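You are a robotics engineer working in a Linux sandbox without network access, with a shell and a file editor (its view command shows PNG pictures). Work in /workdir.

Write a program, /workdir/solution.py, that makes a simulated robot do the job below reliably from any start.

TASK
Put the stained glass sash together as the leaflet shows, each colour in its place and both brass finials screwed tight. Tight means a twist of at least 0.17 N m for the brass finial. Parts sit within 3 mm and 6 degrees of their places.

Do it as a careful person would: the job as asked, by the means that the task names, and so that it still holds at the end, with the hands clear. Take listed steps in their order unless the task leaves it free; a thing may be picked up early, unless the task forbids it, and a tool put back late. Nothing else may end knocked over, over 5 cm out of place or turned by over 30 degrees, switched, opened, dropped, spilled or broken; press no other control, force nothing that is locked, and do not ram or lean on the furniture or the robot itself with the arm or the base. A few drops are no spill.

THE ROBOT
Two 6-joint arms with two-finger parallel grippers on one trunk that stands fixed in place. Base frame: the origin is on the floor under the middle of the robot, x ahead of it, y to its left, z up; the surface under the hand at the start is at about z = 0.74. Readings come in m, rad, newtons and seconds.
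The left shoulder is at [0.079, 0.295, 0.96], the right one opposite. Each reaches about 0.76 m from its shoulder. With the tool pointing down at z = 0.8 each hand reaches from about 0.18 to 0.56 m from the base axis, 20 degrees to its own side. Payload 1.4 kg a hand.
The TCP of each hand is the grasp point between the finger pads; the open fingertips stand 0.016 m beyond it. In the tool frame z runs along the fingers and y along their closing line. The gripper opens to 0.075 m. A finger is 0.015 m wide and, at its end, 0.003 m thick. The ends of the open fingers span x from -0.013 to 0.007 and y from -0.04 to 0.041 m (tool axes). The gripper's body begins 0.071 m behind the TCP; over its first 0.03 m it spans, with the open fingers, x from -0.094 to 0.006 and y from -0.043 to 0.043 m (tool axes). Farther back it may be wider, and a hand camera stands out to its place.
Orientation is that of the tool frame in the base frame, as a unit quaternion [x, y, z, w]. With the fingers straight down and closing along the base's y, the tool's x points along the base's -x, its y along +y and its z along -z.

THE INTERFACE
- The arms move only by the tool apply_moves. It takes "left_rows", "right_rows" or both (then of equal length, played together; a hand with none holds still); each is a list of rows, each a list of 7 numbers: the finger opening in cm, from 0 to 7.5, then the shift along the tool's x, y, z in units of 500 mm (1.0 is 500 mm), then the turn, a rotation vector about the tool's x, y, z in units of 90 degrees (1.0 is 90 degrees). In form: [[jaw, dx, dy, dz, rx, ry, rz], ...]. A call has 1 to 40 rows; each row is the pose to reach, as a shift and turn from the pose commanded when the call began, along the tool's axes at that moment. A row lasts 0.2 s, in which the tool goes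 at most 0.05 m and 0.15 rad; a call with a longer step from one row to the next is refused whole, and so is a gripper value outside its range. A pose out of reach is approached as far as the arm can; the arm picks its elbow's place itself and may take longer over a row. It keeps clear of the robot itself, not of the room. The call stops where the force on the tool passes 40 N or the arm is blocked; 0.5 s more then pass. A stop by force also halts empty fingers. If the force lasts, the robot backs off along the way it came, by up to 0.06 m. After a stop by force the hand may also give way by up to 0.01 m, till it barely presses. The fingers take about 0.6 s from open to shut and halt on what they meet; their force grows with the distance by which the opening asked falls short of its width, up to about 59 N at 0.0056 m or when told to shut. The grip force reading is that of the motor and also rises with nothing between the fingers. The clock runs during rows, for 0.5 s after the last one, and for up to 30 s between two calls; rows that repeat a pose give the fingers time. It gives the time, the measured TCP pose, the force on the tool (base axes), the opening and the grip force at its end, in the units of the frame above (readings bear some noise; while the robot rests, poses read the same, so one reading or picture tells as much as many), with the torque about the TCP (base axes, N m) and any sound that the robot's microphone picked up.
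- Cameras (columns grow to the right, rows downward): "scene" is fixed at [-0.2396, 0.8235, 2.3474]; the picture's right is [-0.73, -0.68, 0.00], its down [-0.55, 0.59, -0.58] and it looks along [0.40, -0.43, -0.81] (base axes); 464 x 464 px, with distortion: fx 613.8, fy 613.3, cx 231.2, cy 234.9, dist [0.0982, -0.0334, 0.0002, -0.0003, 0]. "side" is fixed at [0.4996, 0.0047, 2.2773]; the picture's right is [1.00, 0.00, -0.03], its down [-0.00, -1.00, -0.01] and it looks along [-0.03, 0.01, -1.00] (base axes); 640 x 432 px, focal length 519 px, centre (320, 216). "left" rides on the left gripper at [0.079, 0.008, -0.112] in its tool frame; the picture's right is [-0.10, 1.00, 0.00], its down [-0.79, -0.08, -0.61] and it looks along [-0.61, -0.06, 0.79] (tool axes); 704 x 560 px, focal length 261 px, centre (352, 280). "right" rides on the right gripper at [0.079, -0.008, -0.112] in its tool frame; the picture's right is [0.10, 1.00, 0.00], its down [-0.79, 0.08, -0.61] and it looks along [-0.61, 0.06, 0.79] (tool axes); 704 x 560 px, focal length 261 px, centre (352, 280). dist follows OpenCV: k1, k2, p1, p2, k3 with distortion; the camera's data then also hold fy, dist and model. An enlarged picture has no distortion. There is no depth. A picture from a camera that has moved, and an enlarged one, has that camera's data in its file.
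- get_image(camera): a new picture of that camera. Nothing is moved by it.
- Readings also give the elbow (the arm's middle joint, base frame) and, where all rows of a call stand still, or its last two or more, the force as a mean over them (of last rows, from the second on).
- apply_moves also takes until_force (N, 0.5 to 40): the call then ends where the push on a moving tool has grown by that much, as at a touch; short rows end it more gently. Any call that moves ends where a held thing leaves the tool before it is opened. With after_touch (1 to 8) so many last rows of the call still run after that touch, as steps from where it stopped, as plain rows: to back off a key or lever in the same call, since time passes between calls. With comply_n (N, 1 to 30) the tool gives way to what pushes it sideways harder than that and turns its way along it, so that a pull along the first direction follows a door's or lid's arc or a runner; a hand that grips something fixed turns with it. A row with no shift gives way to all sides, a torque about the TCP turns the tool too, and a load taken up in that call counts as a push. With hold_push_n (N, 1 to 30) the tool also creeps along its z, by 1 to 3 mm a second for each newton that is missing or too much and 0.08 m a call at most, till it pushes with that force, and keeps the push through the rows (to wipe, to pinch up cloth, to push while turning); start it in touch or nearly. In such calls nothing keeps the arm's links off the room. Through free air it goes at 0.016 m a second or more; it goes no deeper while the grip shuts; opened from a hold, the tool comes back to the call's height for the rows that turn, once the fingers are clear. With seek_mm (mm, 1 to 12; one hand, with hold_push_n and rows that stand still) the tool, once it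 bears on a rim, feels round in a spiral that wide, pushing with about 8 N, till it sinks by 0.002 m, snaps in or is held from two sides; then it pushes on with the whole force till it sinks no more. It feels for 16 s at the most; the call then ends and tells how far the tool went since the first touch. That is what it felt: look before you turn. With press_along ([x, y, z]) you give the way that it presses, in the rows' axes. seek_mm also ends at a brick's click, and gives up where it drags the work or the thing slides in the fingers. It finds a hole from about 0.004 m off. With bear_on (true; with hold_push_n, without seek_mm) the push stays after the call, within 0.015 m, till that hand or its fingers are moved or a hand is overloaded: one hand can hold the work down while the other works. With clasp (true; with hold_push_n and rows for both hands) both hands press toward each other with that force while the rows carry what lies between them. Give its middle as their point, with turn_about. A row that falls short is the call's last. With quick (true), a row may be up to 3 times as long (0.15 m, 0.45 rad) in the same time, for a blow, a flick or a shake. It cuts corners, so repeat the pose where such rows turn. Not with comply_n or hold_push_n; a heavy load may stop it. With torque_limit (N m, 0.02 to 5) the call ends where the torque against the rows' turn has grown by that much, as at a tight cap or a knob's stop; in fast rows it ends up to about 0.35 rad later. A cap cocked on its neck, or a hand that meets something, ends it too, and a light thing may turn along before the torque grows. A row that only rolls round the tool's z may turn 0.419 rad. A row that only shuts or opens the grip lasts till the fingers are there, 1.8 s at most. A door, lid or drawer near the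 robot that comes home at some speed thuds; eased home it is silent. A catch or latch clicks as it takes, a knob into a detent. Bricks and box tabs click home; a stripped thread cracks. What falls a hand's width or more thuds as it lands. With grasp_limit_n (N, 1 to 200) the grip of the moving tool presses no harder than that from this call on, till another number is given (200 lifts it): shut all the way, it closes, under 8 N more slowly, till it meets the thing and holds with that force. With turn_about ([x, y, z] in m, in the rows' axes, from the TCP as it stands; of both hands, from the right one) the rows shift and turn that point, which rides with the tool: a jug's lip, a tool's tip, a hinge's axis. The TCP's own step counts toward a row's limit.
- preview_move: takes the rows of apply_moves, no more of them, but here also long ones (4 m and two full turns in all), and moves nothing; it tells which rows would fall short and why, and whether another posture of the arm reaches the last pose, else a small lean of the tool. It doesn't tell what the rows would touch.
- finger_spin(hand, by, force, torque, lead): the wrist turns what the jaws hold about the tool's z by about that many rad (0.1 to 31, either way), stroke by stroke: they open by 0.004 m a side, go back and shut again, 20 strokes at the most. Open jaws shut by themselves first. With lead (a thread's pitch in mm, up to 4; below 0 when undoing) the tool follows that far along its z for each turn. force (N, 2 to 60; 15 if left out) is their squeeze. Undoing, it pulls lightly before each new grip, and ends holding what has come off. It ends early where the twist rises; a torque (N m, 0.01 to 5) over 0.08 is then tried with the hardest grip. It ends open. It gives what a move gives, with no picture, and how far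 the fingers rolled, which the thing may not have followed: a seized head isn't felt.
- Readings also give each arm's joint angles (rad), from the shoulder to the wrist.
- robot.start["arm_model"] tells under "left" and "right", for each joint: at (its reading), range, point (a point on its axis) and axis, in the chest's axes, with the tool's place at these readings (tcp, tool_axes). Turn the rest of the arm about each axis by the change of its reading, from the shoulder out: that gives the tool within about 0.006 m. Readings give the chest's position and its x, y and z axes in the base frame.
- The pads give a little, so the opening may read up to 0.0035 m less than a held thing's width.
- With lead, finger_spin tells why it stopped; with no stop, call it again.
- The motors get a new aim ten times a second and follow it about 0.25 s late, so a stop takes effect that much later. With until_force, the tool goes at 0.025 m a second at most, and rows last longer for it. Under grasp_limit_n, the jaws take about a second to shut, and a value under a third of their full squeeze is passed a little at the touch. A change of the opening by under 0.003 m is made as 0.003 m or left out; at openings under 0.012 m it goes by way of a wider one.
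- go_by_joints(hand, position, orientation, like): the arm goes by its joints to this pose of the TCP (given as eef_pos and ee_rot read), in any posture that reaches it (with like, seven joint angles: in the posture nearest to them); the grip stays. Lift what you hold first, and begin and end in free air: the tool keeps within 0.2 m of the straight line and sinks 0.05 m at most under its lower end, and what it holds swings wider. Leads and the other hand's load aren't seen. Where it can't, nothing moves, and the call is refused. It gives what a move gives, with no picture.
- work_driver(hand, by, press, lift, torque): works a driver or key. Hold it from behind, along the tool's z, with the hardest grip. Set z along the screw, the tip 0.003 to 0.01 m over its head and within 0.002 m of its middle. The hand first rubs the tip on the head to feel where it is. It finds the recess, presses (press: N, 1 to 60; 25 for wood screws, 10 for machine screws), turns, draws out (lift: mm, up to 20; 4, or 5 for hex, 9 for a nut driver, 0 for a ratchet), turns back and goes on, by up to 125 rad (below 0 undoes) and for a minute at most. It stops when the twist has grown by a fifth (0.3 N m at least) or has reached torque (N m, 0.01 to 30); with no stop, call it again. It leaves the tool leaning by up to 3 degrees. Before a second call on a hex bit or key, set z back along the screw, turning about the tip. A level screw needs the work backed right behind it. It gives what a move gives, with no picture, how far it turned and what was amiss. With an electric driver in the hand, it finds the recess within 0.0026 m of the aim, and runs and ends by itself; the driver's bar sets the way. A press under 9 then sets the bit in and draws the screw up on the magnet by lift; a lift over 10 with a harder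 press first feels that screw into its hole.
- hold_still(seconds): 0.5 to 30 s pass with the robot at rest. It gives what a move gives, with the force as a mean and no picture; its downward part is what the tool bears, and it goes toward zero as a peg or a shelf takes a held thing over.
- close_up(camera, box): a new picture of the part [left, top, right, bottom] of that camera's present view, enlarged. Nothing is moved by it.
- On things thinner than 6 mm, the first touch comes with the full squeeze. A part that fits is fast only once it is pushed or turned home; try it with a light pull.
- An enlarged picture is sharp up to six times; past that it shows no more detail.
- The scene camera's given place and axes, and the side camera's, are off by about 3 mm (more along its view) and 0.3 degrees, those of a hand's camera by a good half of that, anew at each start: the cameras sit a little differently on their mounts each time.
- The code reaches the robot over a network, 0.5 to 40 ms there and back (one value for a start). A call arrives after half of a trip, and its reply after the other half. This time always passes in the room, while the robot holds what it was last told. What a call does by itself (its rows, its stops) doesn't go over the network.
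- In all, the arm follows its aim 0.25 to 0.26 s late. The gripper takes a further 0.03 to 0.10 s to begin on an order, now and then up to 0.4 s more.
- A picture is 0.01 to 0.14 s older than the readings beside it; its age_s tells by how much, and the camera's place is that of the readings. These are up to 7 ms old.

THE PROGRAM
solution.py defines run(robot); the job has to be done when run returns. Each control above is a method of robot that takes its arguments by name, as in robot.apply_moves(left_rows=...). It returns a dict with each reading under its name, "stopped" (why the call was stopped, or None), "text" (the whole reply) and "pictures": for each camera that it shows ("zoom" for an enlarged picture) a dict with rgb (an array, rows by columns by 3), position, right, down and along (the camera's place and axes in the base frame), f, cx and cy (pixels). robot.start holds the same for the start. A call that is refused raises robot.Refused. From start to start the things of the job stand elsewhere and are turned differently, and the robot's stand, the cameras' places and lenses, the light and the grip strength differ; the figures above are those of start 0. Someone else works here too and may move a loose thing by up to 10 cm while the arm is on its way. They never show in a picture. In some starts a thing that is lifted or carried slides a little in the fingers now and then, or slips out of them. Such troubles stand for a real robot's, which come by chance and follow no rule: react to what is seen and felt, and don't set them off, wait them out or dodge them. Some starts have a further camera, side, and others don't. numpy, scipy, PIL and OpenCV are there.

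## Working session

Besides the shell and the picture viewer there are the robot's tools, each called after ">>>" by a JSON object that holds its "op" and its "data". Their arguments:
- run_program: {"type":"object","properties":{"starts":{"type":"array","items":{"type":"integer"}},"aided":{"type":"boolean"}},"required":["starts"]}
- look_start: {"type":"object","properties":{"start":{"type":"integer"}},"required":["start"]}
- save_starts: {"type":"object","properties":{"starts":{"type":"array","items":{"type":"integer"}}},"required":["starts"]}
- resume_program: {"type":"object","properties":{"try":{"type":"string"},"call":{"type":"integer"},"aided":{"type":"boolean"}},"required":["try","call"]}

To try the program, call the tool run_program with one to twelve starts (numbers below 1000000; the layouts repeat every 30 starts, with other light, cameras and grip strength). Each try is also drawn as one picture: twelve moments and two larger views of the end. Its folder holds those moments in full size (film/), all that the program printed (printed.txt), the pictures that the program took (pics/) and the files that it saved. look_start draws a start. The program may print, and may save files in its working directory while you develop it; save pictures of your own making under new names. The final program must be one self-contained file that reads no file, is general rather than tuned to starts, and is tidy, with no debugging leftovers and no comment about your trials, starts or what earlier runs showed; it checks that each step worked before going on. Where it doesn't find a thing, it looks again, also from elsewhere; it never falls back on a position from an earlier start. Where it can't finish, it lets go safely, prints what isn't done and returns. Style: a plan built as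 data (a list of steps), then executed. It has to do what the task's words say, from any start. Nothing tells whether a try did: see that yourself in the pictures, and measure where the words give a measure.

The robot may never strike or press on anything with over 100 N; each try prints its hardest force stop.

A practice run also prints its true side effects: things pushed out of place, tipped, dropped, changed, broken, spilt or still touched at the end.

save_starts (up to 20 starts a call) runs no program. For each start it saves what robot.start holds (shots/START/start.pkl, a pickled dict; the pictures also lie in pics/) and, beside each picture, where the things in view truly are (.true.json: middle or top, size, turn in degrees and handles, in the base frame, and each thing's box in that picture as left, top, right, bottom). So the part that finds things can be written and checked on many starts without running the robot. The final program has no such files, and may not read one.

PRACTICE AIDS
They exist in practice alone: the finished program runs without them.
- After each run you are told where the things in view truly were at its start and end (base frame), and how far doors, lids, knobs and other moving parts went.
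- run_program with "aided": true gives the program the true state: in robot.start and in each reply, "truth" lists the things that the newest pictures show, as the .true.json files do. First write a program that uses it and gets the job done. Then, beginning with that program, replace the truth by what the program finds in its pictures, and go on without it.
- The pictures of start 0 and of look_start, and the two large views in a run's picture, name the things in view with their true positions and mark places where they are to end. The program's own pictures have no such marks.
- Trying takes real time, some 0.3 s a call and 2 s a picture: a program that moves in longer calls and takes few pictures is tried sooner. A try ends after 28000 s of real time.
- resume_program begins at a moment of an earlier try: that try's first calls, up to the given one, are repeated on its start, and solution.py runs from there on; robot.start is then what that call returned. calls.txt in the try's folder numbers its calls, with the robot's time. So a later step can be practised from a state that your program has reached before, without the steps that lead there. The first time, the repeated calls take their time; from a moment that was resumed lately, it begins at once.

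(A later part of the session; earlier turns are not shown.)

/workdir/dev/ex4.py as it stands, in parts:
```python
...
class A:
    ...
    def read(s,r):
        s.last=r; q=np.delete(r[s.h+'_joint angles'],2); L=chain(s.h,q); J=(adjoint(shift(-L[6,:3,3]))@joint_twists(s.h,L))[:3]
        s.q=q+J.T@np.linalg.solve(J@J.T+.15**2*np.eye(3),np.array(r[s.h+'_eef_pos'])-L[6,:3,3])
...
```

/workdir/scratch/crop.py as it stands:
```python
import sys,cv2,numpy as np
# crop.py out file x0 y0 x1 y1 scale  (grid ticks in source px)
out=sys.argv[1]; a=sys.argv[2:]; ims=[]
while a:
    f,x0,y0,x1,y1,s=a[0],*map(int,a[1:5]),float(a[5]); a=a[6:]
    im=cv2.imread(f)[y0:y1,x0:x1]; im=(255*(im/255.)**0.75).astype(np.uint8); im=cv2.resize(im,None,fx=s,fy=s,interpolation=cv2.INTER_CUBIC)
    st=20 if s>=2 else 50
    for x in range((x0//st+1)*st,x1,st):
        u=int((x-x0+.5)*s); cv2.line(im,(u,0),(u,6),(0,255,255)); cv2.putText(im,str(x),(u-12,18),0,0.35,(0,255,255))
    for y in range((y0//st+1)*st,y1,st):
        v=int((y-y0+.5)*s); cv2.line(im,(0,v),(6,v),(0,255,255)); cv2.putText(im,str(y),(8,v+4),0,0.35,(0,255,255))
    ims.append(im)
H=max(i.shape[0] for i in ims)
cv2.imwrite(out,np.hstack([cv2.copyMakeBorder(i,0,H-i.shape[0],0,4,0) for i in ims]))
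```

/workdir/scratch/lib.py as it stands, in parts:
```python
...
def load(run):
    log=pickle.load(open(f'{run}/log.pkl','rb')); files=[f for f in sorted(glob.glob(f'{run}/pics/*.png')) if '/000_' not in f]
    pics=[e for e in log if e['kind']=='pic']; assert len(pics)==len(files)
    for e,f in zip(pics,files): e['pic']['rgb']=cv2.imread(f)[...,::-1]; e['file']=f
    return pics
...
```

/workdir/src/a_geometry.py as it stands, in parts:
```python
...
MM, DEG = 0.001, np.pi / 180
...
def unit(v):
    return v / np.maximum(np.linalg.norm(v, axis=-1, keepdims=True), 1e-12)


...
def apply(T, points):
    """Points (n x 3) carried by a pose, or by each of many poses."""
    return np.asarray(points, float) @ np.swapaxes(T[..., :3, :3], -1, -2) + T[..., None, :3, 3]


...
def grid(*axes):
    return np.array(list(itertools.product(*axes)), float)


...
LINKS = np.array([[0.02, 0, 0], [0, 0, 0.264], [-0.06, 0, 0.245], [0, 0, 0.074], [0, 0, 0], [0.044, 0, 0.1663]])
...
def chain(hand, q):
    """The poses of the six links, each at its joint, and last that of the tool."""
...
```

View /workdir/scratch/a.png

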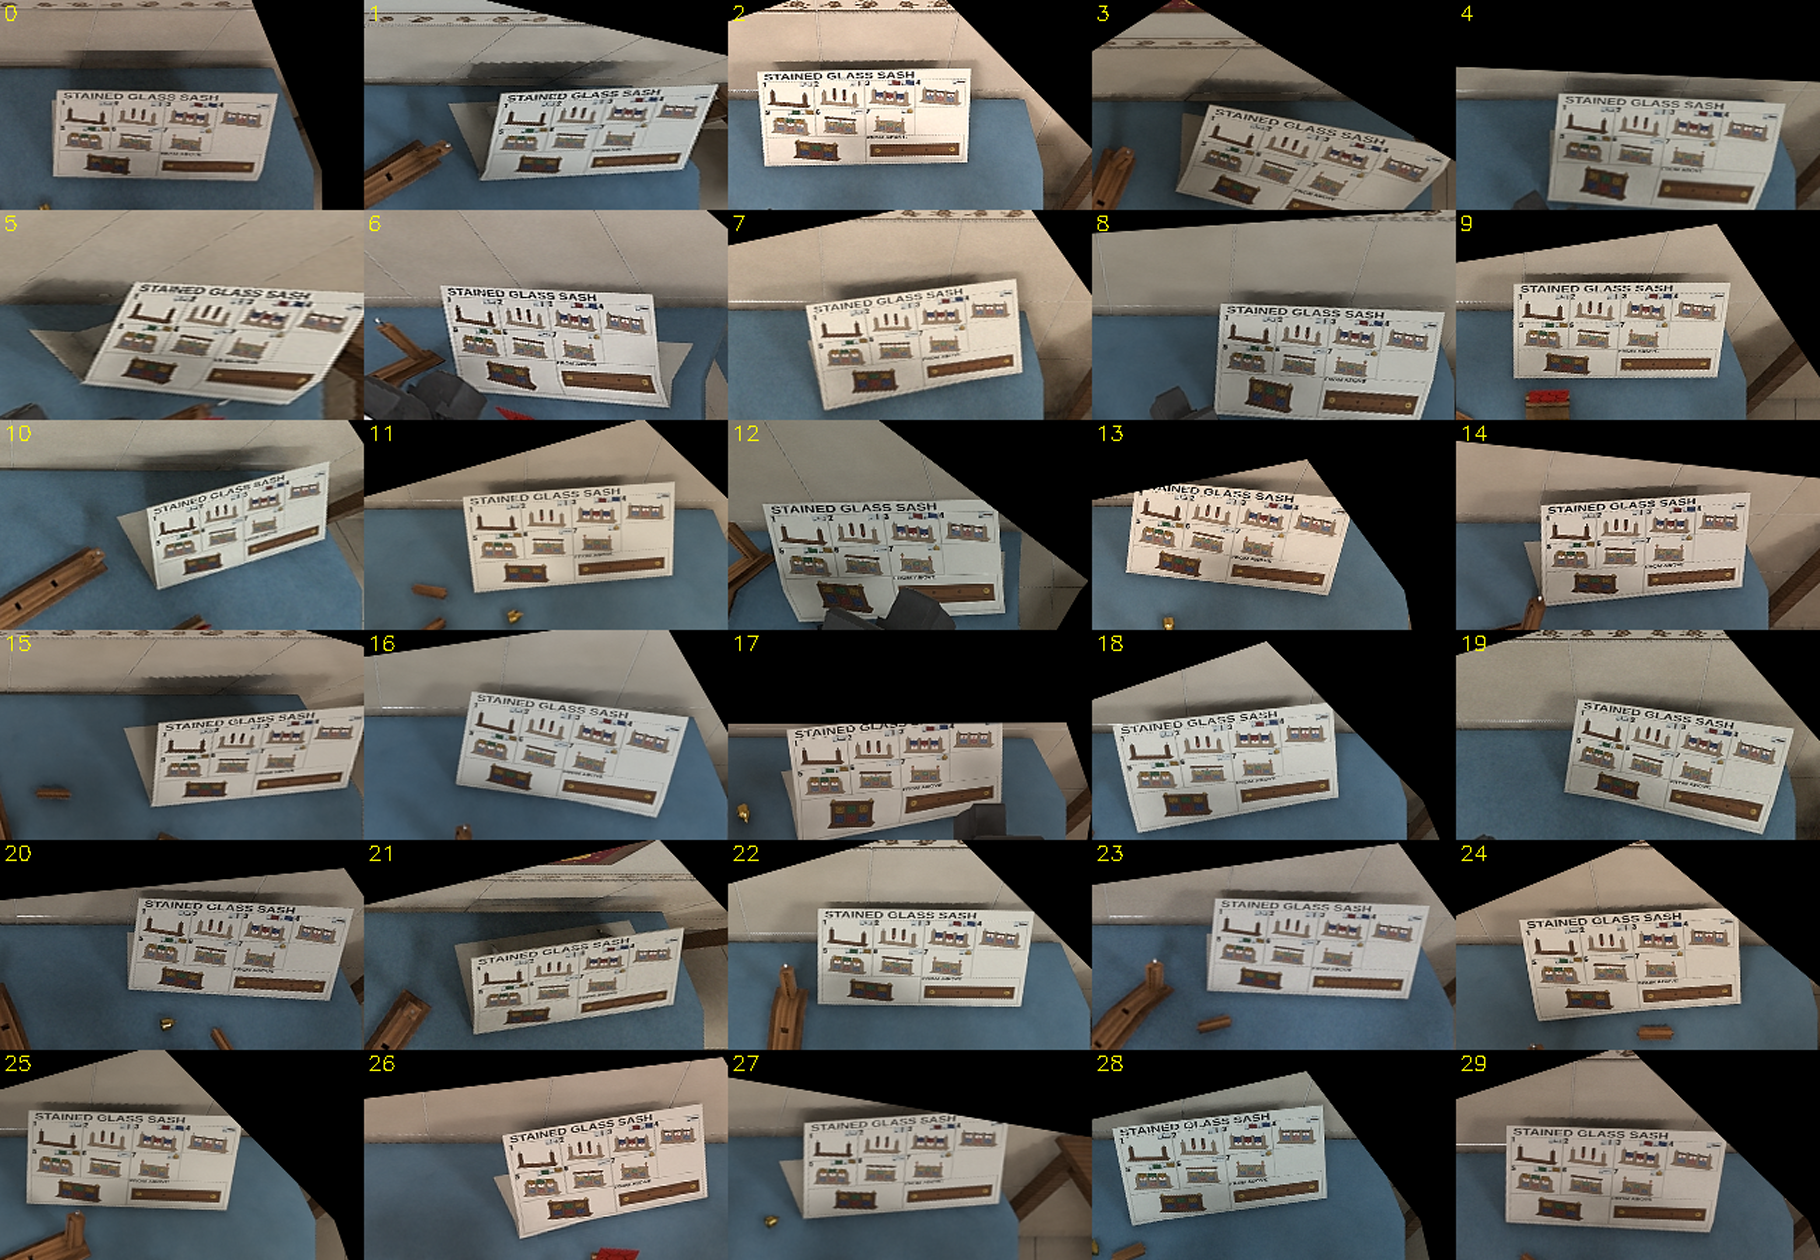

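```bash
cd /workdir; cat > scratch/a5.py <<'E'
import pickle
exec(open('src/a_geometry.py').read())
np.set_printoptions(precision=1, suppress=True, linewidth=200)
L=pickle.load(open('runs/008_start4/log.pkl','rb'))
for j in range(6):
    S=[e for e in L if e['tag']==f'st{j}']
    print(j,'lag',np.array([(e['aim']-e['q'])[j] for e in S])*1000)
    print('  dq',np.diff([e['q'][j] for e in S])*1000)
for e in L:
    if e['tag'][:2]!='st': print(e['tag'],'lag',(e['aim']-e['q'])*1000,'pos',chain('left',e['q'])[6,:3,3]*1000,'F',e['F'][:3],'wall %.1f'%e['wall'],e['t'])
E
python scratch/a5.py
```

```text
0 lag [ 3.7  3.9  6.1  4.2  5.6  6.5  5.4  4.7  4.2  5.8  6.1  6.1  3.7  1.3 -1.3 -2.8 -1.5 -2.9 -2.9 -5.  -5.7 -1.1  0.2 -1.1]
  dq [ 2.2  0.2  4.3  1.   1.4  3.6  3.1  2.9  0.8  2.1  2.4 -0.   0.   0.2 -0.9 -3.7 -1.1 -2.3 -0.4 -1.7 -7.  -3.8 -1.1]
1 lag [  4.    8.9   3.7   7.3  10.6   3.8   8.7   6.7   9.9   5.7   8.    9.3   4.   -0.5  -6.1 -10.9 -15.9 -11.6 -17.2 -13.4 -11.6 -15.2 -10.8 -15.9]
  dq [ 0.3 10.5  1.6  2.  12.   0.3  7.3  2.   9.5  2.9  4.   0.  -0.8  0.4 -0.5 -0.3 -9.5  0.4 -9.1 -7.  -1.7 -9.6 -0.1]
2 lag [  3.2   6.5   7.4   6.4   9.2   7.7  10.3   2.7   6.9   4.6   7.8   7.1   3.4  -0.5  -3.8  -6.4  -3.1   0.3  -1.8  -5.3  -9.1  -9.3 -12.8  -6.2]
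  dq [  0.5   2.9   4.9   1.    5.3   1.3  11.4  -0.3   6.1   0.6   4.6  -0.2   0.   -0.6  -1.2  -7.2  -7.2  -1.7  -0.4  -0.1  -3.7  -0.3 -10.5]
3 lag [ 1.6  4.6  4.9  7.7  0.4  3.2  5.9  3.4  6.4  3.7  6.5  9.1  6.6  3.8  0.7 -1.7 -4.4 -1.9 -4.7 -7.3 -8.7 -4.5 -7.4 -4.7]
  dq [-0.2  2.5  0.  10.1 -0.   0.1  5.3 -0.2  5.6 -0.1  0.2 -0.2  0.   0.2 -0.4 -0.1 -5.3 -0.  -0.2 -1.3 -7.   0.1 -5.4]
4 lag [  1.    3.    7.5   3.5   6.4   9.5   8.3  11.5   9.7  12.7   6.5   9.7   6.5   3.4   4.4   0.7  -2.4  -5.8  -4.1  -6.7 -10.   -7.7 -11.1  -7.4]
  dq [ 1.2 -1.4  7.1  0.3  0.   4.3  0.   4.9  0.2  9.3  0.   0.   0.  -4.1  0.5 -0.1  0.3 -4.9 -0.6  0.2 -5.5  0.3 -6.8]
5 lag [  3.    5.4   4.8   7.2   9.7  10.3  12.7   6.2   7.5  10.   12.4   3.9   1.5  -1.   -3.4  -0.9  -3.4  -5.9  -6.1  -8.6  -6.   -9.5 -10.9 -13.3]
  dq [ 0.   3.1  0.  -0.   1.9  0.   8.9  1.1  0.   0.  11.  -0.   0.  -0.  -4.9  0.   0.  -2.2  0.  -5.   1.1 -1.1  0. ]
go lag [ 2.1  8.6  5.2 -4.1 -1.7  7.4] pos [340.2 301.2 963.5] F [-0.3, 0.4, 1.3] wall 3.6 4.8
hold lag [  0.2  -6.8   1.1  -0.8  -3.9 -13.3] pos [340.3 300.2 958.4] F [-0.3, -0.1, -1.4] wall 0.0 112.0
hold lag [  0.2  -6.6   1.3  -0.7  -3.9 -13.3] pos [340.4 300.2 958.5] F [0.6, 0.6, -0.4] wall 0.0 115.5
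hold lag [  0.2  -6.    0.8   0.3  -3.9 -13.3] pos [340.5 300.2 958.5] F [0.7, 0.1, -0.3] wall 0.0 119.0
up lag [ 0.9 -8.2 -7.2  1.2 -3.2  0.5] pos [338.6 300.7 976.3] F [-1.2, -0.8, -1.8] wall 0.6 120.1
dn lag [-1.4 -7.4  2.8 -4.2 -3.   0.5] pos [339.8 300.1 975.8] F [0.1, 0.6, 0.0] wall 0.5 120.9
dn lag [  0.4  -7.7  10.7 -10.3  -2.9   0.5] pos [340.2 300.6 974.6] F [2.9, -0.9, 0.9] wall 0.4 121.6
dn lag [ 0.7 -7.6  8.7 -8.5 -3.1  0.5] pos [340.1 300.7 971.2] F [2.6, 1.1, 1.7] wall 0.8 122.3
dn lag [-0.8 -7.   9.2 -9.4 -3.4  0.5] pos [340.1 300.4 968.4] F [2.1, -0.9, 1.8] wall 0.5 123.0
dn lag [ 0.6 -6.6 10.2 -9.2 -3.   0.5] pos [340.4 300.7 965.8] F [1.9, -0.2, 0.1] wall 0.5 123.8
dn lag [-0.5 -5.1  7.5 -7.5 -3.5  0.6] pos [340.1 300.5 962.5] F [2.2, -0.4, 0.5] wall 0.5 124.5
dn lag [ 1.3 -5.7  9.4 -7.7 -3.4  0.6] pos [340.5 301.  959.7] F [-0.5, -0.4, -0.4] wall 0.4 125.2
dn lag [ 1.2 -3.8 11.7 -7.9 -3.4  0.6] pos [341.1 301.  957.7] F [0.9, -0.8, 0.8] wall 0.4 125.9
dn lag [ 1.2 -2.5 11.7 -9.4 -3.4  0.6] pos [340.8 301.  955.1] F [1.3, 0.0, 0.3] wall 0.4 126.6
dn lag [ 0.7 -1.2  5.1 -5.2 -3.   0.5] pos [340.1 300.7 950.9] F [1.0, -0.7, 0.5] wall 0.5 127.3
dn lag [ 1.2  0.5  9.6 -8.1 -3.4  0.6] pos [340.6 301.  949.4] F [1.5, 0.0, 1.7] wall 0.6 128.1
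dn lag [  0.8   0.1  11.4 -10.2  -3.1   0.6] pos [340.6 300.8 946.8] F [0.1, 0.1, 0.1] wall 0.9 128.8
dn lag [-0.6  2.5 10.4 -8.7 -3.4  0.7] pos [340.8 300.5 944.1] F [0.0, 0.6, 0.9] wall 0.5 129.5
dn lag [  0.6   3.6  10.3 -10.7  -3.    0.5] pos [340.3 300.7 941.5] F [0.9, -0.2, 0.9] wall 0.5 130.2
dn lag [ 2.2  6.8  4.  -7.8 -2.8  0.4] pos [339.4 301.1 937.8] F [1.6, 0.2, 1.7] wall 0.5 130.9
dn lag [ 0.5  8.4  5.7 -7.9 -2.9  0.5] pos [339.9 300.6 935.6] F [1.7, 0.6, 1.6] wall 0.5 131.6
dn1 lag [-1.4  8.2  5.1 -6.7 -3.   0.5] pos [340.  300.1 934.4] F [-0.7, 0.3, 1.3] wall 0.5 132.3
dn1 lag [ -1.2   8.7   8.1 -10.5  -3.1   0.5] pos [340.  300.2 934.3] F [-1.0, 0.6, 1.7] wall 0.5 133.1
dn1 lag [-1.3  8.2  8.7 -8.7 -3.1 -1.5] pos [340.6 300.1 933.2] F [-0.2, -0.1, 1.6] wall 0.5 133.8
dn1 lag [ -1.3   5.5  12.9 -11.1  -3.    0.5] pos [341.2 300.2 932.5] F [0.3, 0.7, 1.0] wall 0.5 134.5
dn1 lag [-2.6  6.3  9.1 -6.  -3.4 -1.4] pos [341.4 299.9 930.7] F [0.6, 0.3, 1.3] wall 0.5 135.2
dn1 lag [-1.1  6.6  8.2 -6.3 -3.2  0.6] pos [341.  300.3 929.6] F [0.4, 1.3, 1.3] wall 0.8 135.9
dn1 lag [ 0.7  6.3  9.9 -7.5 -3.   0.6] pos [341.2 300.8 928.9] F [-0.5, 0.3, 0.9] wall 0.5 136.7
dn1 lag [ 0.1  6.9  9.1 -8.1 -2.7  0.5] pos [340.9 300.6 928. ] F [0.2, -0.1, 1.5] wall 0.5 137.4
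dn1 lag [ 0.6  7.1  9.  -9.5 -3.   0.5] pos [340.6 300.7 927. ] F [0.1, 0.3, 1.2] wall 0.5 138.1
dn1 lag [ 1.3  8.8  9.  -9.3 -3.3  0.6] pos [340.7 301.  926.4] F [-0.9, -0.4, 1.5] wall 0.6 138.8
dn1 lag [  1.    4.5  11.7 -10.4  -3.2   0.5] pos [341.1 300.9 925. ] F [-0.4, 0.3, 1.2] wall 0.5 139.5
dn1 lag [ 2.4  6.  10.7 -9.  -2.9  0.4] pos [341.2 301.2 924.1] F [-0.6, -0.6, 0.3] wall 0.5 140.2
up lag [  1.9 -17.3  -3.6   3.3  -2.6   0.4] pos [340.  301.  964.5] F [0.0, 0.0, -2.6] wall 0.8 141.3
dn12 lag [  0.5 -13.8   7.9  -3.5  -3.    0.4] pos [341.1 300.7 956.2] F [3.1, 0.2, 1.3] wall 0.8 142.5
dn12 lag [-0.9 -8.4  7.7 -3.9 -3.3  0.6] pos [341.  300.4 945.5] F [2.2, 0.4, 1.7] wall 1.1 143.6
dn12 lag [ 2.7 -1.3  7.5 -6.6 -3.1  0.5] pos [340.5 301.3 935.4] F [1.4, 0.3, 2.0] wall 0.8 144.7
dn12 lag [  0.9   6.9   8.6 -10.8  -3.2   0.5] pos [340.1 300.8 925.9] F [0.8, -1.0, 0.3] wall 0.8 145.8
over lag [-18.1  94.7  35.2  19.5  -9.2  -4.5] pos [450.7 360.4 840.7] F [-2.8, -2.6, 16.7] wall 2.4 148.8
touch lag [ -15.2  277.5   89.7 -201.5  -19.2   -2.5] pos [454.4 364.  842.7] F [0.0, 0.1, 3.6] wall 1.2 149.9
reset lag [-0.  0.  0. -0.  0.  0.] pos [454.4 364.  842.7] F [0.0, 0.1, 3.6] wall 0.0 149.9
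hold lag [-0.2 -0.3  0.7  3.8  0.1 -0.1] pos [455.5 364.1 842.7] F [0.6, 0.1, 1.9] wall 0.0 152.4
up lag [  0.3 -22.3 -14.7   7.8  -0.2   2. ] pos [450.2 363.5 880.7] F [1.0, -0.9, -2.2] wall 2.1 154.1
dn lag [-0.2 -4.5  5.8 -4.1  0.1 -0.1] pos [454.8 364.  872.4] F [4.6, 0.2, 0.2] wall 1.8 155.8
up lag [  0.7 -17.6 -20.9   9.8  -0.3   0. ] pos [450.3 363.6 910.8] F [-0.1, -0.5, -1.5] wall 1.9 157.6
spin lag [  0.6 -17.5 -20.7  10.   -0.3   0. ] pos [450.4 363.6 910.9] F [0.4, 0.7, -1.9] wall 0.0 159.6
```

```bash
cd /workdir
python scratch/crop.py 2>&1 | head -3; python - <<'E'
import cv2,numpy as np
ims=[]
for s,c,b in ((0,'scene',(150,45,310,205)),(0,'side',(385,230,545,430)),(5,'side',None),(5,'scene',None)):
    im=cv2.imread(f'/workdir/shots/{s}/pics/000_{c}.png')
    if b is None: continue
    x0,y0,x1,y1=b; o=cv2.resize(im[y0:y1,x0:x1],None,fx=4,fy=4,interpolation=cv2.INTER_CUBIC)
    for x in range((x0+19)//20*20,x1,20): cv2.line(o,((x-x0)*4,0),((x-x0)*4,8),(0,255,255)); cv2.putText(o,str(x),((x-x0)*4,20),0,.4,(0,255,255))
    for y in range((y0+19)//20*20,y1,20): cv2.line(o,(0,(y-y0)*4),(8,(y-y0)*4),(0,255,255)); cv2.putText(o,str(y),(10,(y-y0)*4),0,.4,(0,255,255))
    ims.append(cv2.copyMakeBorder(o,0,800-o.shape[0],0,0,0))
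cv2.imwrite('/workdir/scratch/a.png',np.hstack(ims))
E
```

```text
Traceback (most recent call last):
  File "/workdir/scratch/crop.py", line 3, in <module>
    out=sys.argv[1]; a=sys.argv[2:]; ims=[]
```

View /workdir/scratch/a.png

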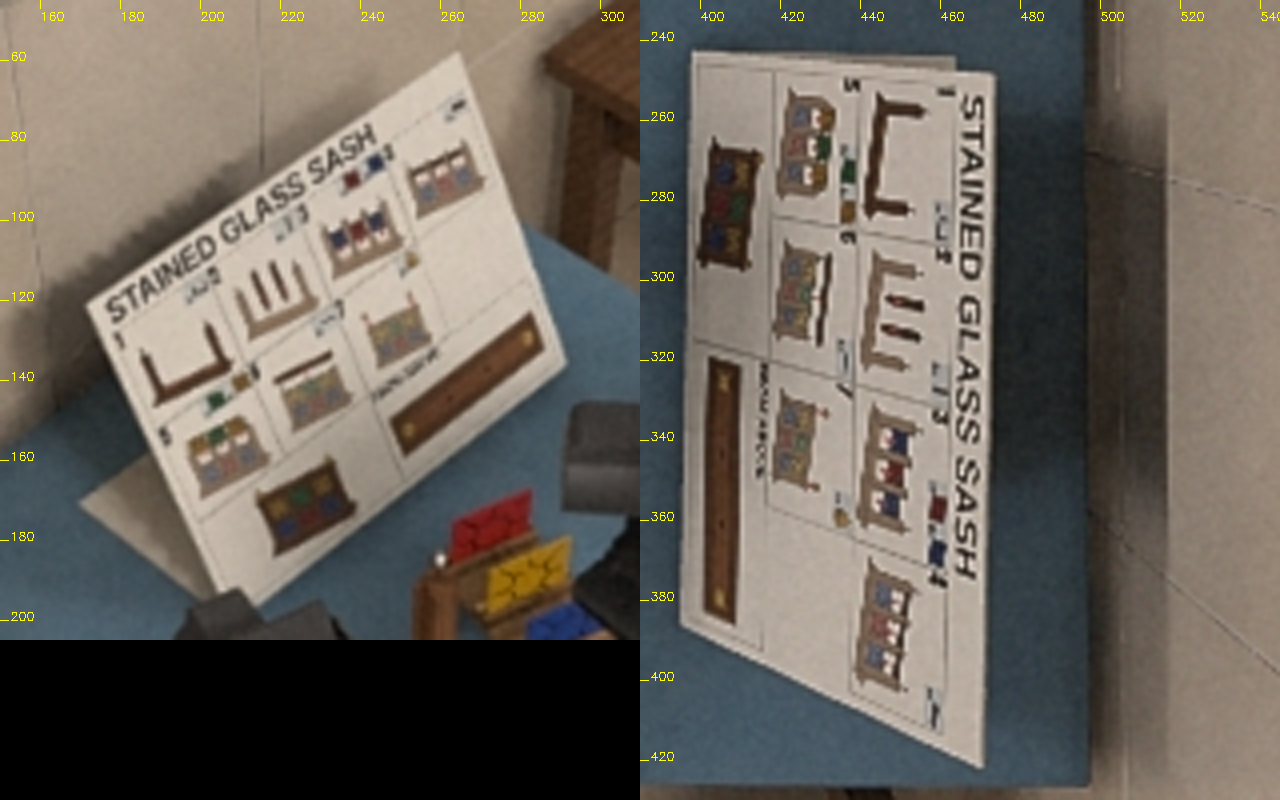

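```bash
cd /workdir; python - <<'E'
import pickle,numpy as np,cv2
st=pickle.load(open('shots/0/start.pkl','rb'))
def ray(c,u,v):
    p=st['pictures'][c]; K=np.array([[p['f'],0,p['cx']],[0,p.get('fy',p['f']),p['cy']],[0,0,1]])
    x=cv2.undistortPoints(np.array([[[u,v]]],float),K,np.array(p.get('dist',[0]*5),float))[0,0]
    d=np.column_stack([p['right'],p['down'],p['along']])@[*x,1]; return np.array(p['position']),d/np.linalg.norm(d)
def tab(r): return r[0]+r[1]*(0.74-r[0][2])/r[1][2]
def tri(a,b):
    t=np.linalg.lstsq(np.column_stack([a[1],-b[1]]),b[0]-a[0],rcond=None)[0]; return (a[0]+t[0]*a[1]).round(3),(b[0]+t[1]*b[1]).round(3)
print(tab(ray('side',398.2,243)),tab(ray('side',395,386)),tab(ray('side',464,244.3)),tab(ray('scene',291.7,136.3)),tab(ray('scene',169.5,170.5)))
print(tri(ray('side',473.7,248.5),ray('scene',171.3,121)),tri(ray('side',471,422.3),ray('scene',264.5,58)))
for s in range(30):
    st=pickle.load(open(f'shots/{s}/start.pkl','rb')); P=st['pictures']
    print(s,np.round(P['scene']['position'],1),P['scene']['rgb'].shape[:2],round(P['scene']['f']),'|',np.round(P['side']['position'],1),round(P['side']['f']),'|',P['left']['rgb'].shape[:2],round(P['left']['f']),[k for k in P if 'dist' in P[k]],st['chest position'][2])
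E
```

```text
[ 0.69001246 -0.06068396  0.74      ] [ 0.68006273 -0.48123193  0.74      ] [ 0.88272292 -0.06428794  0.74      ] [ 0.68453674 -0.49000576  0.74      ] [ 0.88964426 -0.07383528  0.74      ]
(array([ 0.837, -0.062,  1.017]), array([ 0.836, -0.062,  1.017])) (array([ 0.831, -0.482,  1.011]), array([ 0.827, -0.485,  1.011]))
0 [-0.2  0.8  2.3] (464, 464) 614 | [0.5 0.  2.3] 519 | (560, 704) 261 ['scene'] 0.9601
1 [-0.2 -1.   2.3] (464, 464) 612 | [0.6 0.3 1.9] 407 | (560, 704) 261 ['scene'] 0.96
2 [0.5 0.7 1.7] (464, 464) 481 | [ 0.1 -0.2  2.2] 594 | (560, 704) 261 ['scene'] 0.9599
3 [-1.1 -2.1  2.3] (464, 464) 614 | [0.5 0.2 2.3] 594 | (560, 704) 261 ['scene'] 0.9599
4 [0.6 0.8 1.5] (464, 464) 508 | [-0.  -0.   2.2] 594 | (560, 704) 261 ['scene'] 0.9601
5 [0.5 0.8 1.6] (464, 464) 464 | [-0.   1.3  1.9] 594 | (560, 704) 261 ['scene'] 0.96
6 [0.7 1.1 1.7] (464, 464) 614 | [-0.2 -1.2  2.1] 594 | (560, 704) 261 ['scene'] 0.9599
7 [ 0.4 -0.9  1.4] (464, 464) 476 | [-0.  -0.2  2.2] 594 | (560, 704) 261 ['scene'] 0.9601
8 [-0.1 -0.8  2. ] (464, 464) 513 | [-0.1 -0.2  2.2] 594 | (560, 704) 261 ['scene'] 0.9601
9 [ 0.7 -0.7  2. ] (464, 464) 545 | [ 0.2 -0.1  2. ] 539 | (560, 704) 261 ['scene'] 0.96
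10 [ 0.5 -1.   1.5] (464, 464) 474 | [0.6 0.  2. ] 408 | (560, 704) 261 ['scene'] 0.9599
11 [ 0.8 -1.5  1.9] (464, 464) 614 | [ 0.2 -0.3  1.9] 458 | (560, 704) 261 ['scene'] 0.9601
12 [0.6 0.9 1.5] (464, 464) 372 | [ 0.1 -0.6  1.6] 461 | (560, 704) 261 ['scene'] 0.9598
13 [ 0.8 -0.6  1.6] (464, 464) 416 | [ 0.3 -0.1  1.8] 567 | (560, 704) 261 ['scene'] 0.9602
14 [ 0.2 -0.7  1.7] (464, 464) 442 | [-0.   0.1  2.2] 594 | (560, 704) 261 ['scene'] 0.96
15 [ 0.1 -0.8  2.1] (464, 464) 538 | [0.6 0.1 2. ] 411 | (560, 704) 261 ['scene'] 0.9601
16 [0.4 0.7 1.7] (464, 464) 519 | [ 0.  -0.1  2.2] 594 | (560, 704) 261 ['scene'] 0.9601
17 [0.6 0.6 1.6] (464, 464) 481 | [ 0.1 -0.   1.8] 594 | (560, 704) 261 ['scene'] 0.96
18 [ 0.8 -0.5  1.7] (464, 464) 418 | [ 0.2 -0.2  1.9] 594 | (560, 704) 261 ['scene'] 0.9601
19 [-0.4 -0.8  1.6] (464, 464) 476 | [ 0.  -0.3  2.2] 594 | (560, 704) 261 ['scene'] 0.9602
20 [0.6 0.8 1.5] (464, 464) 570 | [ 0.2 -0.1  2. ] 478 | (560, 704) 261 ['scene'] 0.9599
21 [ 0.4 -0.9  1.4] (464, 464) 444 | [ 0.8 -0.   2.3] 594 | (560, 704) 261 ['scene'] 0.9601
22 [-0.1 -0.7  2. ] (464, 464) 446 | [ 0.2 -0.2  1.9] 478 | (560, 704) 261 ['scene'] 0.9599
23 [0.6 0.9 2. ] (464, 464) 574 | [ 0.2 -0.1  2. ] 474 | (560, 704) 261 ['scene'] 0.9602
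24 [-0.5  0.6  1.8] (464, 464) 574 | [ 0.1 -0.4  1.9] 555 | (560, 704) 261 ['scene'] 0.9599
25 [0.4 0.7 1.6] (464, 464) 483 | [ 0.3 -0.   1.9] 496 | (560, 704) 261 ['scene'] 0.96
26 [ 0.4 -0.9  1.7] (464, 464) 446 | [ 0.1 -0.2  2. ] 499 | (560, 704) 261 ['scene'] 0.9599
27 [ 0.8 -0.5  1.8] (464, 464) 367 | [-0.   0.3  2.2] 594 | (560, 704) 261 ['scene'] 0.96
28 [ 0.6 -0.7  1.5] (464, 464) 434 | [ 0.2 -0.1  1.8] 574 | (560, 704) 261 ['scene'] 0.96
29 [-0.3 -0.7  1.8] (464, 464) 508 | [ 0.2 -0.1  1.9] 510 | (560, 704) 261 ['scene'] 0.9598
```

```bash
cd /workdir; cat > src/b_shapes.py <<'E'


# ---------------------------------------------------------------------------------------------------------------------
# The shapes of the parts. Their sizes are given in mm; each stands on its own origin, with its length along x.

TABLE, WOOD, BRASS, RED, GREEN, BLUE, YELLOW, PAPER, STEEL, HOLE, UNKNOWN = range(11)
COLOURS = np.array([[85, 115, 138], [155, 100, 58], [170, 130, 40], [170, 30, 30], [20, 125, 60], [30, 60, 160],
                    [205, 145, 15], [205, 195, 182], [140, 140, 140], [35, 22, 12], [0, 0, 0]], float)
GLASS = {"red": RED, "green": GREEN, "blue": BLUE, "yellow": YELLOW}
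RAIL_TOP, STILE_TOP, STUD_TOP, STUD_X, MORTISE_X, BAY_X, RACK_PITCH = 26, 163, 195, 136, 43.7, 87.4, 60


class Solids:
    """A union of convex solids, each given by its corners."""

    def __init__(self, clouds):
        self.hulls = [ConvexHull(cloud) for cloud in clouds]
        planes = [np.unique(np.round(hull.equations, 7) + 0.0, axis=0) for hull in self.hulls]
        self.planes, self.firsts = np.vstack(planes), np.cumsum([0] + [len(p) for p in planes[:-1]])

    def distance(self, points):
        """How far each point lies outside, at least; below zero it lies inside."""
        heights = points @ self.planes[:, :3].T + self.planes[:, 3]
        return np.maximum.reduceat(heights, self.firsts, axis=1).min(axis=1)

    def hits(self, origin, rays):
        """Where each ray first enters, as a multiple of the ray; infinite where it misses."""
        slope = rays @ self.planes[:, :3].T
        t = -(self.planes[:, :3] @ origin + self.planes[:, 3]) / np.where(np.abs(slope) < 1e-12, 1e-12, slope)
        enter = np.maximum.reduceat(np.where(slope <= -1e-12, t, -np.inf), self.firsts, axis=1)
        leave = np.minimum.reduceat(np.where(slope > -1e-12, t, np.inf), self.firsts, axis=1)
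        return np.where((enter < leave) & (leave > 0), enter, np.inf).min(axis=1)

    def edges(self):
        """Each edge as its two ends, the normals of its two faces and the number of its solid."""
        for k, hull in enumerate(self.hulls):
            for face, (corners, beside) in enumerate(zip(hull.simplices, hull.neighbors)):
                for opposite, other in enumerate(beside):
                    n1, n2 = hull.equations[[face, other], :3]
                    if other > face and n1 @ n2 < 0.99999:
                        yield (*hull.points[np.delete(corners, opposite)], n1, n2, k)


def along(a, b, spacing):
    count = max(1, int(np.linalg.norm(b - a) / spacing))
    return a + (np.arange(count)[:, None] + 0.5) / count * (b - a)


class Shape(Solids):
    """A part: its solids, a rough hull to keep clear of, and points along the edges that can show in a picture."""

    def __init__(self, material, solids, steel=(), holes=(), doubt=0.08, spacing=1.5):
        clouds = [np.asarray(cloud) * MM for cloud in (*solids, *steel)]
        super().__init__(clouds)
        self.material, self.doubt, self.spacing = material, doubt * MM, spacing * MM
        self.rough = Solids([cloud if len(cloud) <= 8 else bounding_box(cloud) for cloud in clouds])
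        self.box = bounding_box(np.vstack(clouds))
        self.centre, self.radius = self.box.mean(axis=0), np.linalg.norm(np.ptp(self.box, axis=0)) / 2
        self.skin = np.vstack([[a, *along(a, b, 8 * MM), b] for a, b, *_ in self.rough.edges()])
        self.skin = self.skin[np.unique(np.round(self.skin / (3 * MM)), axis=0, return_index=True)[1]]
        edges = [(a, b, n1, n2, material if k < len(solids) else STEEL) for a, b, n1, n2, k in self.edges()]
        for rim in holes:
            edges += [(a, b, Z, np.cross(Z, unit(b - a)), HOLE) for a, b in zip(rim * MM, np.roll(rim, -1, axis=0) * MM)]
        rows = np.array([[*point, *unit(b - a), *n1, *n2, kind, number] for number, (a, b, n1, n2, kind) in enumerate(edges)
                         for point in along(a, b, self.spacing)])
        rows = rows[(rows[:, 12] == HOLE) | self.is_crease(rows[:, :3], rows[:, 3:6], rows[:, 6:9])]
        self.points, self.tangents, self.normals1, self.normals2 = (rows[:, i:i + 3] for i in (0, 3, 6, 9))
        self.materials, self.edge_numbers = rows[:, 12:].astype(int).T
        self.rounded = np.sum(self.normals1 * self.normals2, axis=1) > 0.85

    def is_crease(self, points, tangents, normals):
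        """Tells the true edges from those that lie inside the part, or flat in one of its faces."""
        across = np.cross(tangents, normals)
        inside = sum(self.distance(points + 0.2 * MM * (np.cos(a) * normals + np.sin(a) * across)) < 0
                     for a in (np.arange(32) + 0.5) * np.pi / 16)
        rounded = inside == 15
        return (inside != 16) & (inside < 29) | rounded


def bounding_box(points):
    return grid(*zip(points.min(axis=0), points.max(axis=0)))


def span(width, middle=0.0):
    return middle - width / 2, middle + width / 2


def lathe(profile, x=0.0, sides=16):
    return np.array([[x + r * np.cos(a), r * np.sin(a), z] for r, z in profile for a in np.arange(sides) * 2 * np.pi / sides])


def prism(xs, section):
    return np.array([[x, y, z] for x in xs for y, z in section])


def slab(length, width, height, radius):
    """A board with rounded edges."""
    ball = lathe([(radius * np.cos(a), radius * np.sin(a)) for a in np.arange(-90, 91, 30) * DEG], sides=8)
    return np.vstack([ball + c for c in grid(span(length - 2 * radius), span(width - 2 * radius), (radius, height - radius))])


def cheeks(xs, foot, top):
    """The two walls of a groove for the glass, with its wider mouth at the top."""
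    return [prism(xs, [(s * 2.5, foot), (s * 12, foot), (s * 12, top), (s * 4.5, top), (s * 2.5, top - 3.3)]) for s in (-1, 1)]


def make_shapes():
    frame = [slab(326, 70, 8, 3.5), grid(span(306), span(40), (8, RAIL_TOP))]
    upright = [grid(span(10), span(16), (0, 17)), grid(span(10), span(24), (17, 154)),
               lathe([(4.3, 154), (4.3, 159), (1.6, 164)])]
    cross_bar = [grid(span(65.7), span(6.7), (3.3, 10.7)), grid(span(76), span(4), span(7.2, 7))]
    rack = [slab(90, 170, 6, 2.9)]
    for s in (-1, 1):
        frame += [grid((s * 126.1, s * 148), span(24), (RAIL_TOP, STILE_TOP)), *cheeks((s * 121.1, s * 126.1), RAIL_TOP, STILE_TOP)]
        upright += cheeks((s * 5, s * 10), 17, 154)
        cross_bar.append(prism(span(65.7), [(s * y, z) for y, z in ((10, 0), (10, 14), (4.7, 14), (3.35, 10.7), (3.35, 3.3), (4.7, 0))]))
        rack += [grid(span(89.6), span(7.1, k * RACK_PITCH + s * 6.35), (6, 19.5)) for k in (-1, 0, 1)]
    studs = [lathe([(3, STILE_TOP), (3, STUD_TOP - 1), (2, STUD_TOP)], s * STUD_X, 12) for s in (-1, 1)]
    mortises = [grid(span(10.4, s * MORTISE_X), span(16.5), [RAIL_TOP])[[0, 2, 3, 1]] for s in (-1, 1)]
    bores = [lathe([(r, 20)], s * x) for s in (-1, 1) for r, x in ((3.5, STUD_X), (4.5, MORTISE_X))]
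    finial = [lathe([(12, 0), (12, 14), (9.1, 19), (2.6, 26.5)], sides=24), lathe([(2.6, 26.5), (0.5, 32)], sides=8)]
    leaflet = [prism(span(420), [(0, 0), (3, 0), (148, 274), (151, 274)]), grid(span(420), (0, 200), (0, 2))]
    return {"frame": Shape(WOOD, frame, studs, mortises), "upright": Shape(WOOD, upright), "cross bar": Shape(WOOD, cross_bar),
            "head rail": Shape(WOOD, [grid(span(306), span(30), (0, 20))], holes=bores),
            "finial": Shape(BRASS, finial, doubt=0.3), "rack": Shape(WOOD, rack, spacing=3),
            "block": Shape(WOOD, [grid(span(60), span(130), (0, 23))], doubt=0.3, spacing=3),
            "leaflet": Shape(PAPER, leaflet, doubt=2, spacing=10),
            **{name + " pane": Shape(glass, [grid(span(76), span(4), (0, 64))]) for name, glass in GLASS.items()}}


SHAPES = make_shapes()

# The robot as balls (x, y, z, radius). A finger is a wedge: straight on the camera's side, slanted on the other.
FINGER_Z = [-58, -51, -46, -37, -21, 0, 16]
FINGER_BACK, FINGER_THICKNESS, FINGER_FRONT = [-97, -97, -80, -60, -40, -19, -5], [38, 36, 32, 26, 18, 10, 3], 8


def finger_balls():
    balls = []
    for z in (14.5, 11, 7, 2, -4, -12, -21, -31, -42):
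        radius, back = np.interp(z, FINGER_Z, FINGER_THICKNESS) / 2, np.interp(z, FINGER_Z, FINGER_BACK)
        xs = np.linspace(back + 1.3 * radius, FINGER_FRONT - radius, int((FINGER_FRONT - back) / radius / 1.3))
        balls += [[x, radius, z, radius] for x in xs]
    for z in np.arange(10, -52, -5):
        balls += [[np.interp(z, FINGER_Z, FINGER_BACK) + 2, 1.5, z, 1.5], [FINGER_FRONT - 1.5, 1.5, z, 1.5]]
    return np.array(balls + [[x, y, -58, 9] for x in np.linspace(-92, 0, 7) for y in (9, 29)]) * MM


FINGER_BALLS = finger_balls()
HAND_BALLS = np.vstack([grid(np.linspace(-88, -3, 5), (-31, -10, 10, 31), [-75], [16]), grid([-44], [0], (-110, -140), [36]),
                        [[-80, 0, -100, 20]]]) * MM
CAMERA_BALLS = np.vstack([grid(np.arange(-5, 70, 14), [0], [-122], [9]), [[88, 0, -122, 25]]]) * MM
ARM_BALLS = [(1, LINKS[1], 5, 0.05), (2, LINKS[2], 7, 0.042), (3, LINKS[3], 2, 0.04)]


def hand_balls(opening):
    finger = FINGER_BALLS + [0, opening / 2, 0, 0]
    return np.vstack([finger, finger * [1, -1, 1, 1], HAND_BALLS, CAMERA_BALLS])


def arm_balls(links):
    """The centres and radii of the balls that make up an arm without its hand."""
    centres = [apply(links[..., k, :, :], np.linspace(link / count, link, count)) for k, link, count, _ in ARM_BALLS]
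    return np.concatenate(centres, axis=-2), np.concatenate([[radius] * count for _, _, count, radius in ARM_BALLS])
E
sed -i 's/        rounded = inside == 15\n//' src/b_shapes.py
python - <<'E'
import re
p='/workdir/src/b_shapes.py'; s=open(p).read()
s=s.replace("""        rounded = inside == 15
        return (inside != 16) & (inside < 29) | rounded
""","""        return (inside != 16) & (inside < 29)
""")
open(p,'w').write(s)
import time; t=time.time()
exec(open('/workdir/src/a_geometry.py').read()+s)
print(time.time()-t)
for k,v in SHAPES.items(): print(k,len(v.points),len(v.planes),len(v.rough.planes),len(v.skin),v.rounded.sum())
print(len(FINGER_BALLS),len(hand_balls(.02)))
E
```

```text
0.7523765563964844
frame 7564 184 60 908 4692
upright 1500 74 42 376 124
cross bar 1004 28 24 184 172
head rail 1012 6 6 180 0
finial 600 84 12 64 504
rack 2256 122 42 488 1396
block 280 6 6 108 0
leaflet 506 12 12 626 0
red pane 376 6 6 80 0
green pane 376 6 6 80 0
blue pane 376 6 6 80 0
yellow pane 376 6 6 80 0
79 188
```

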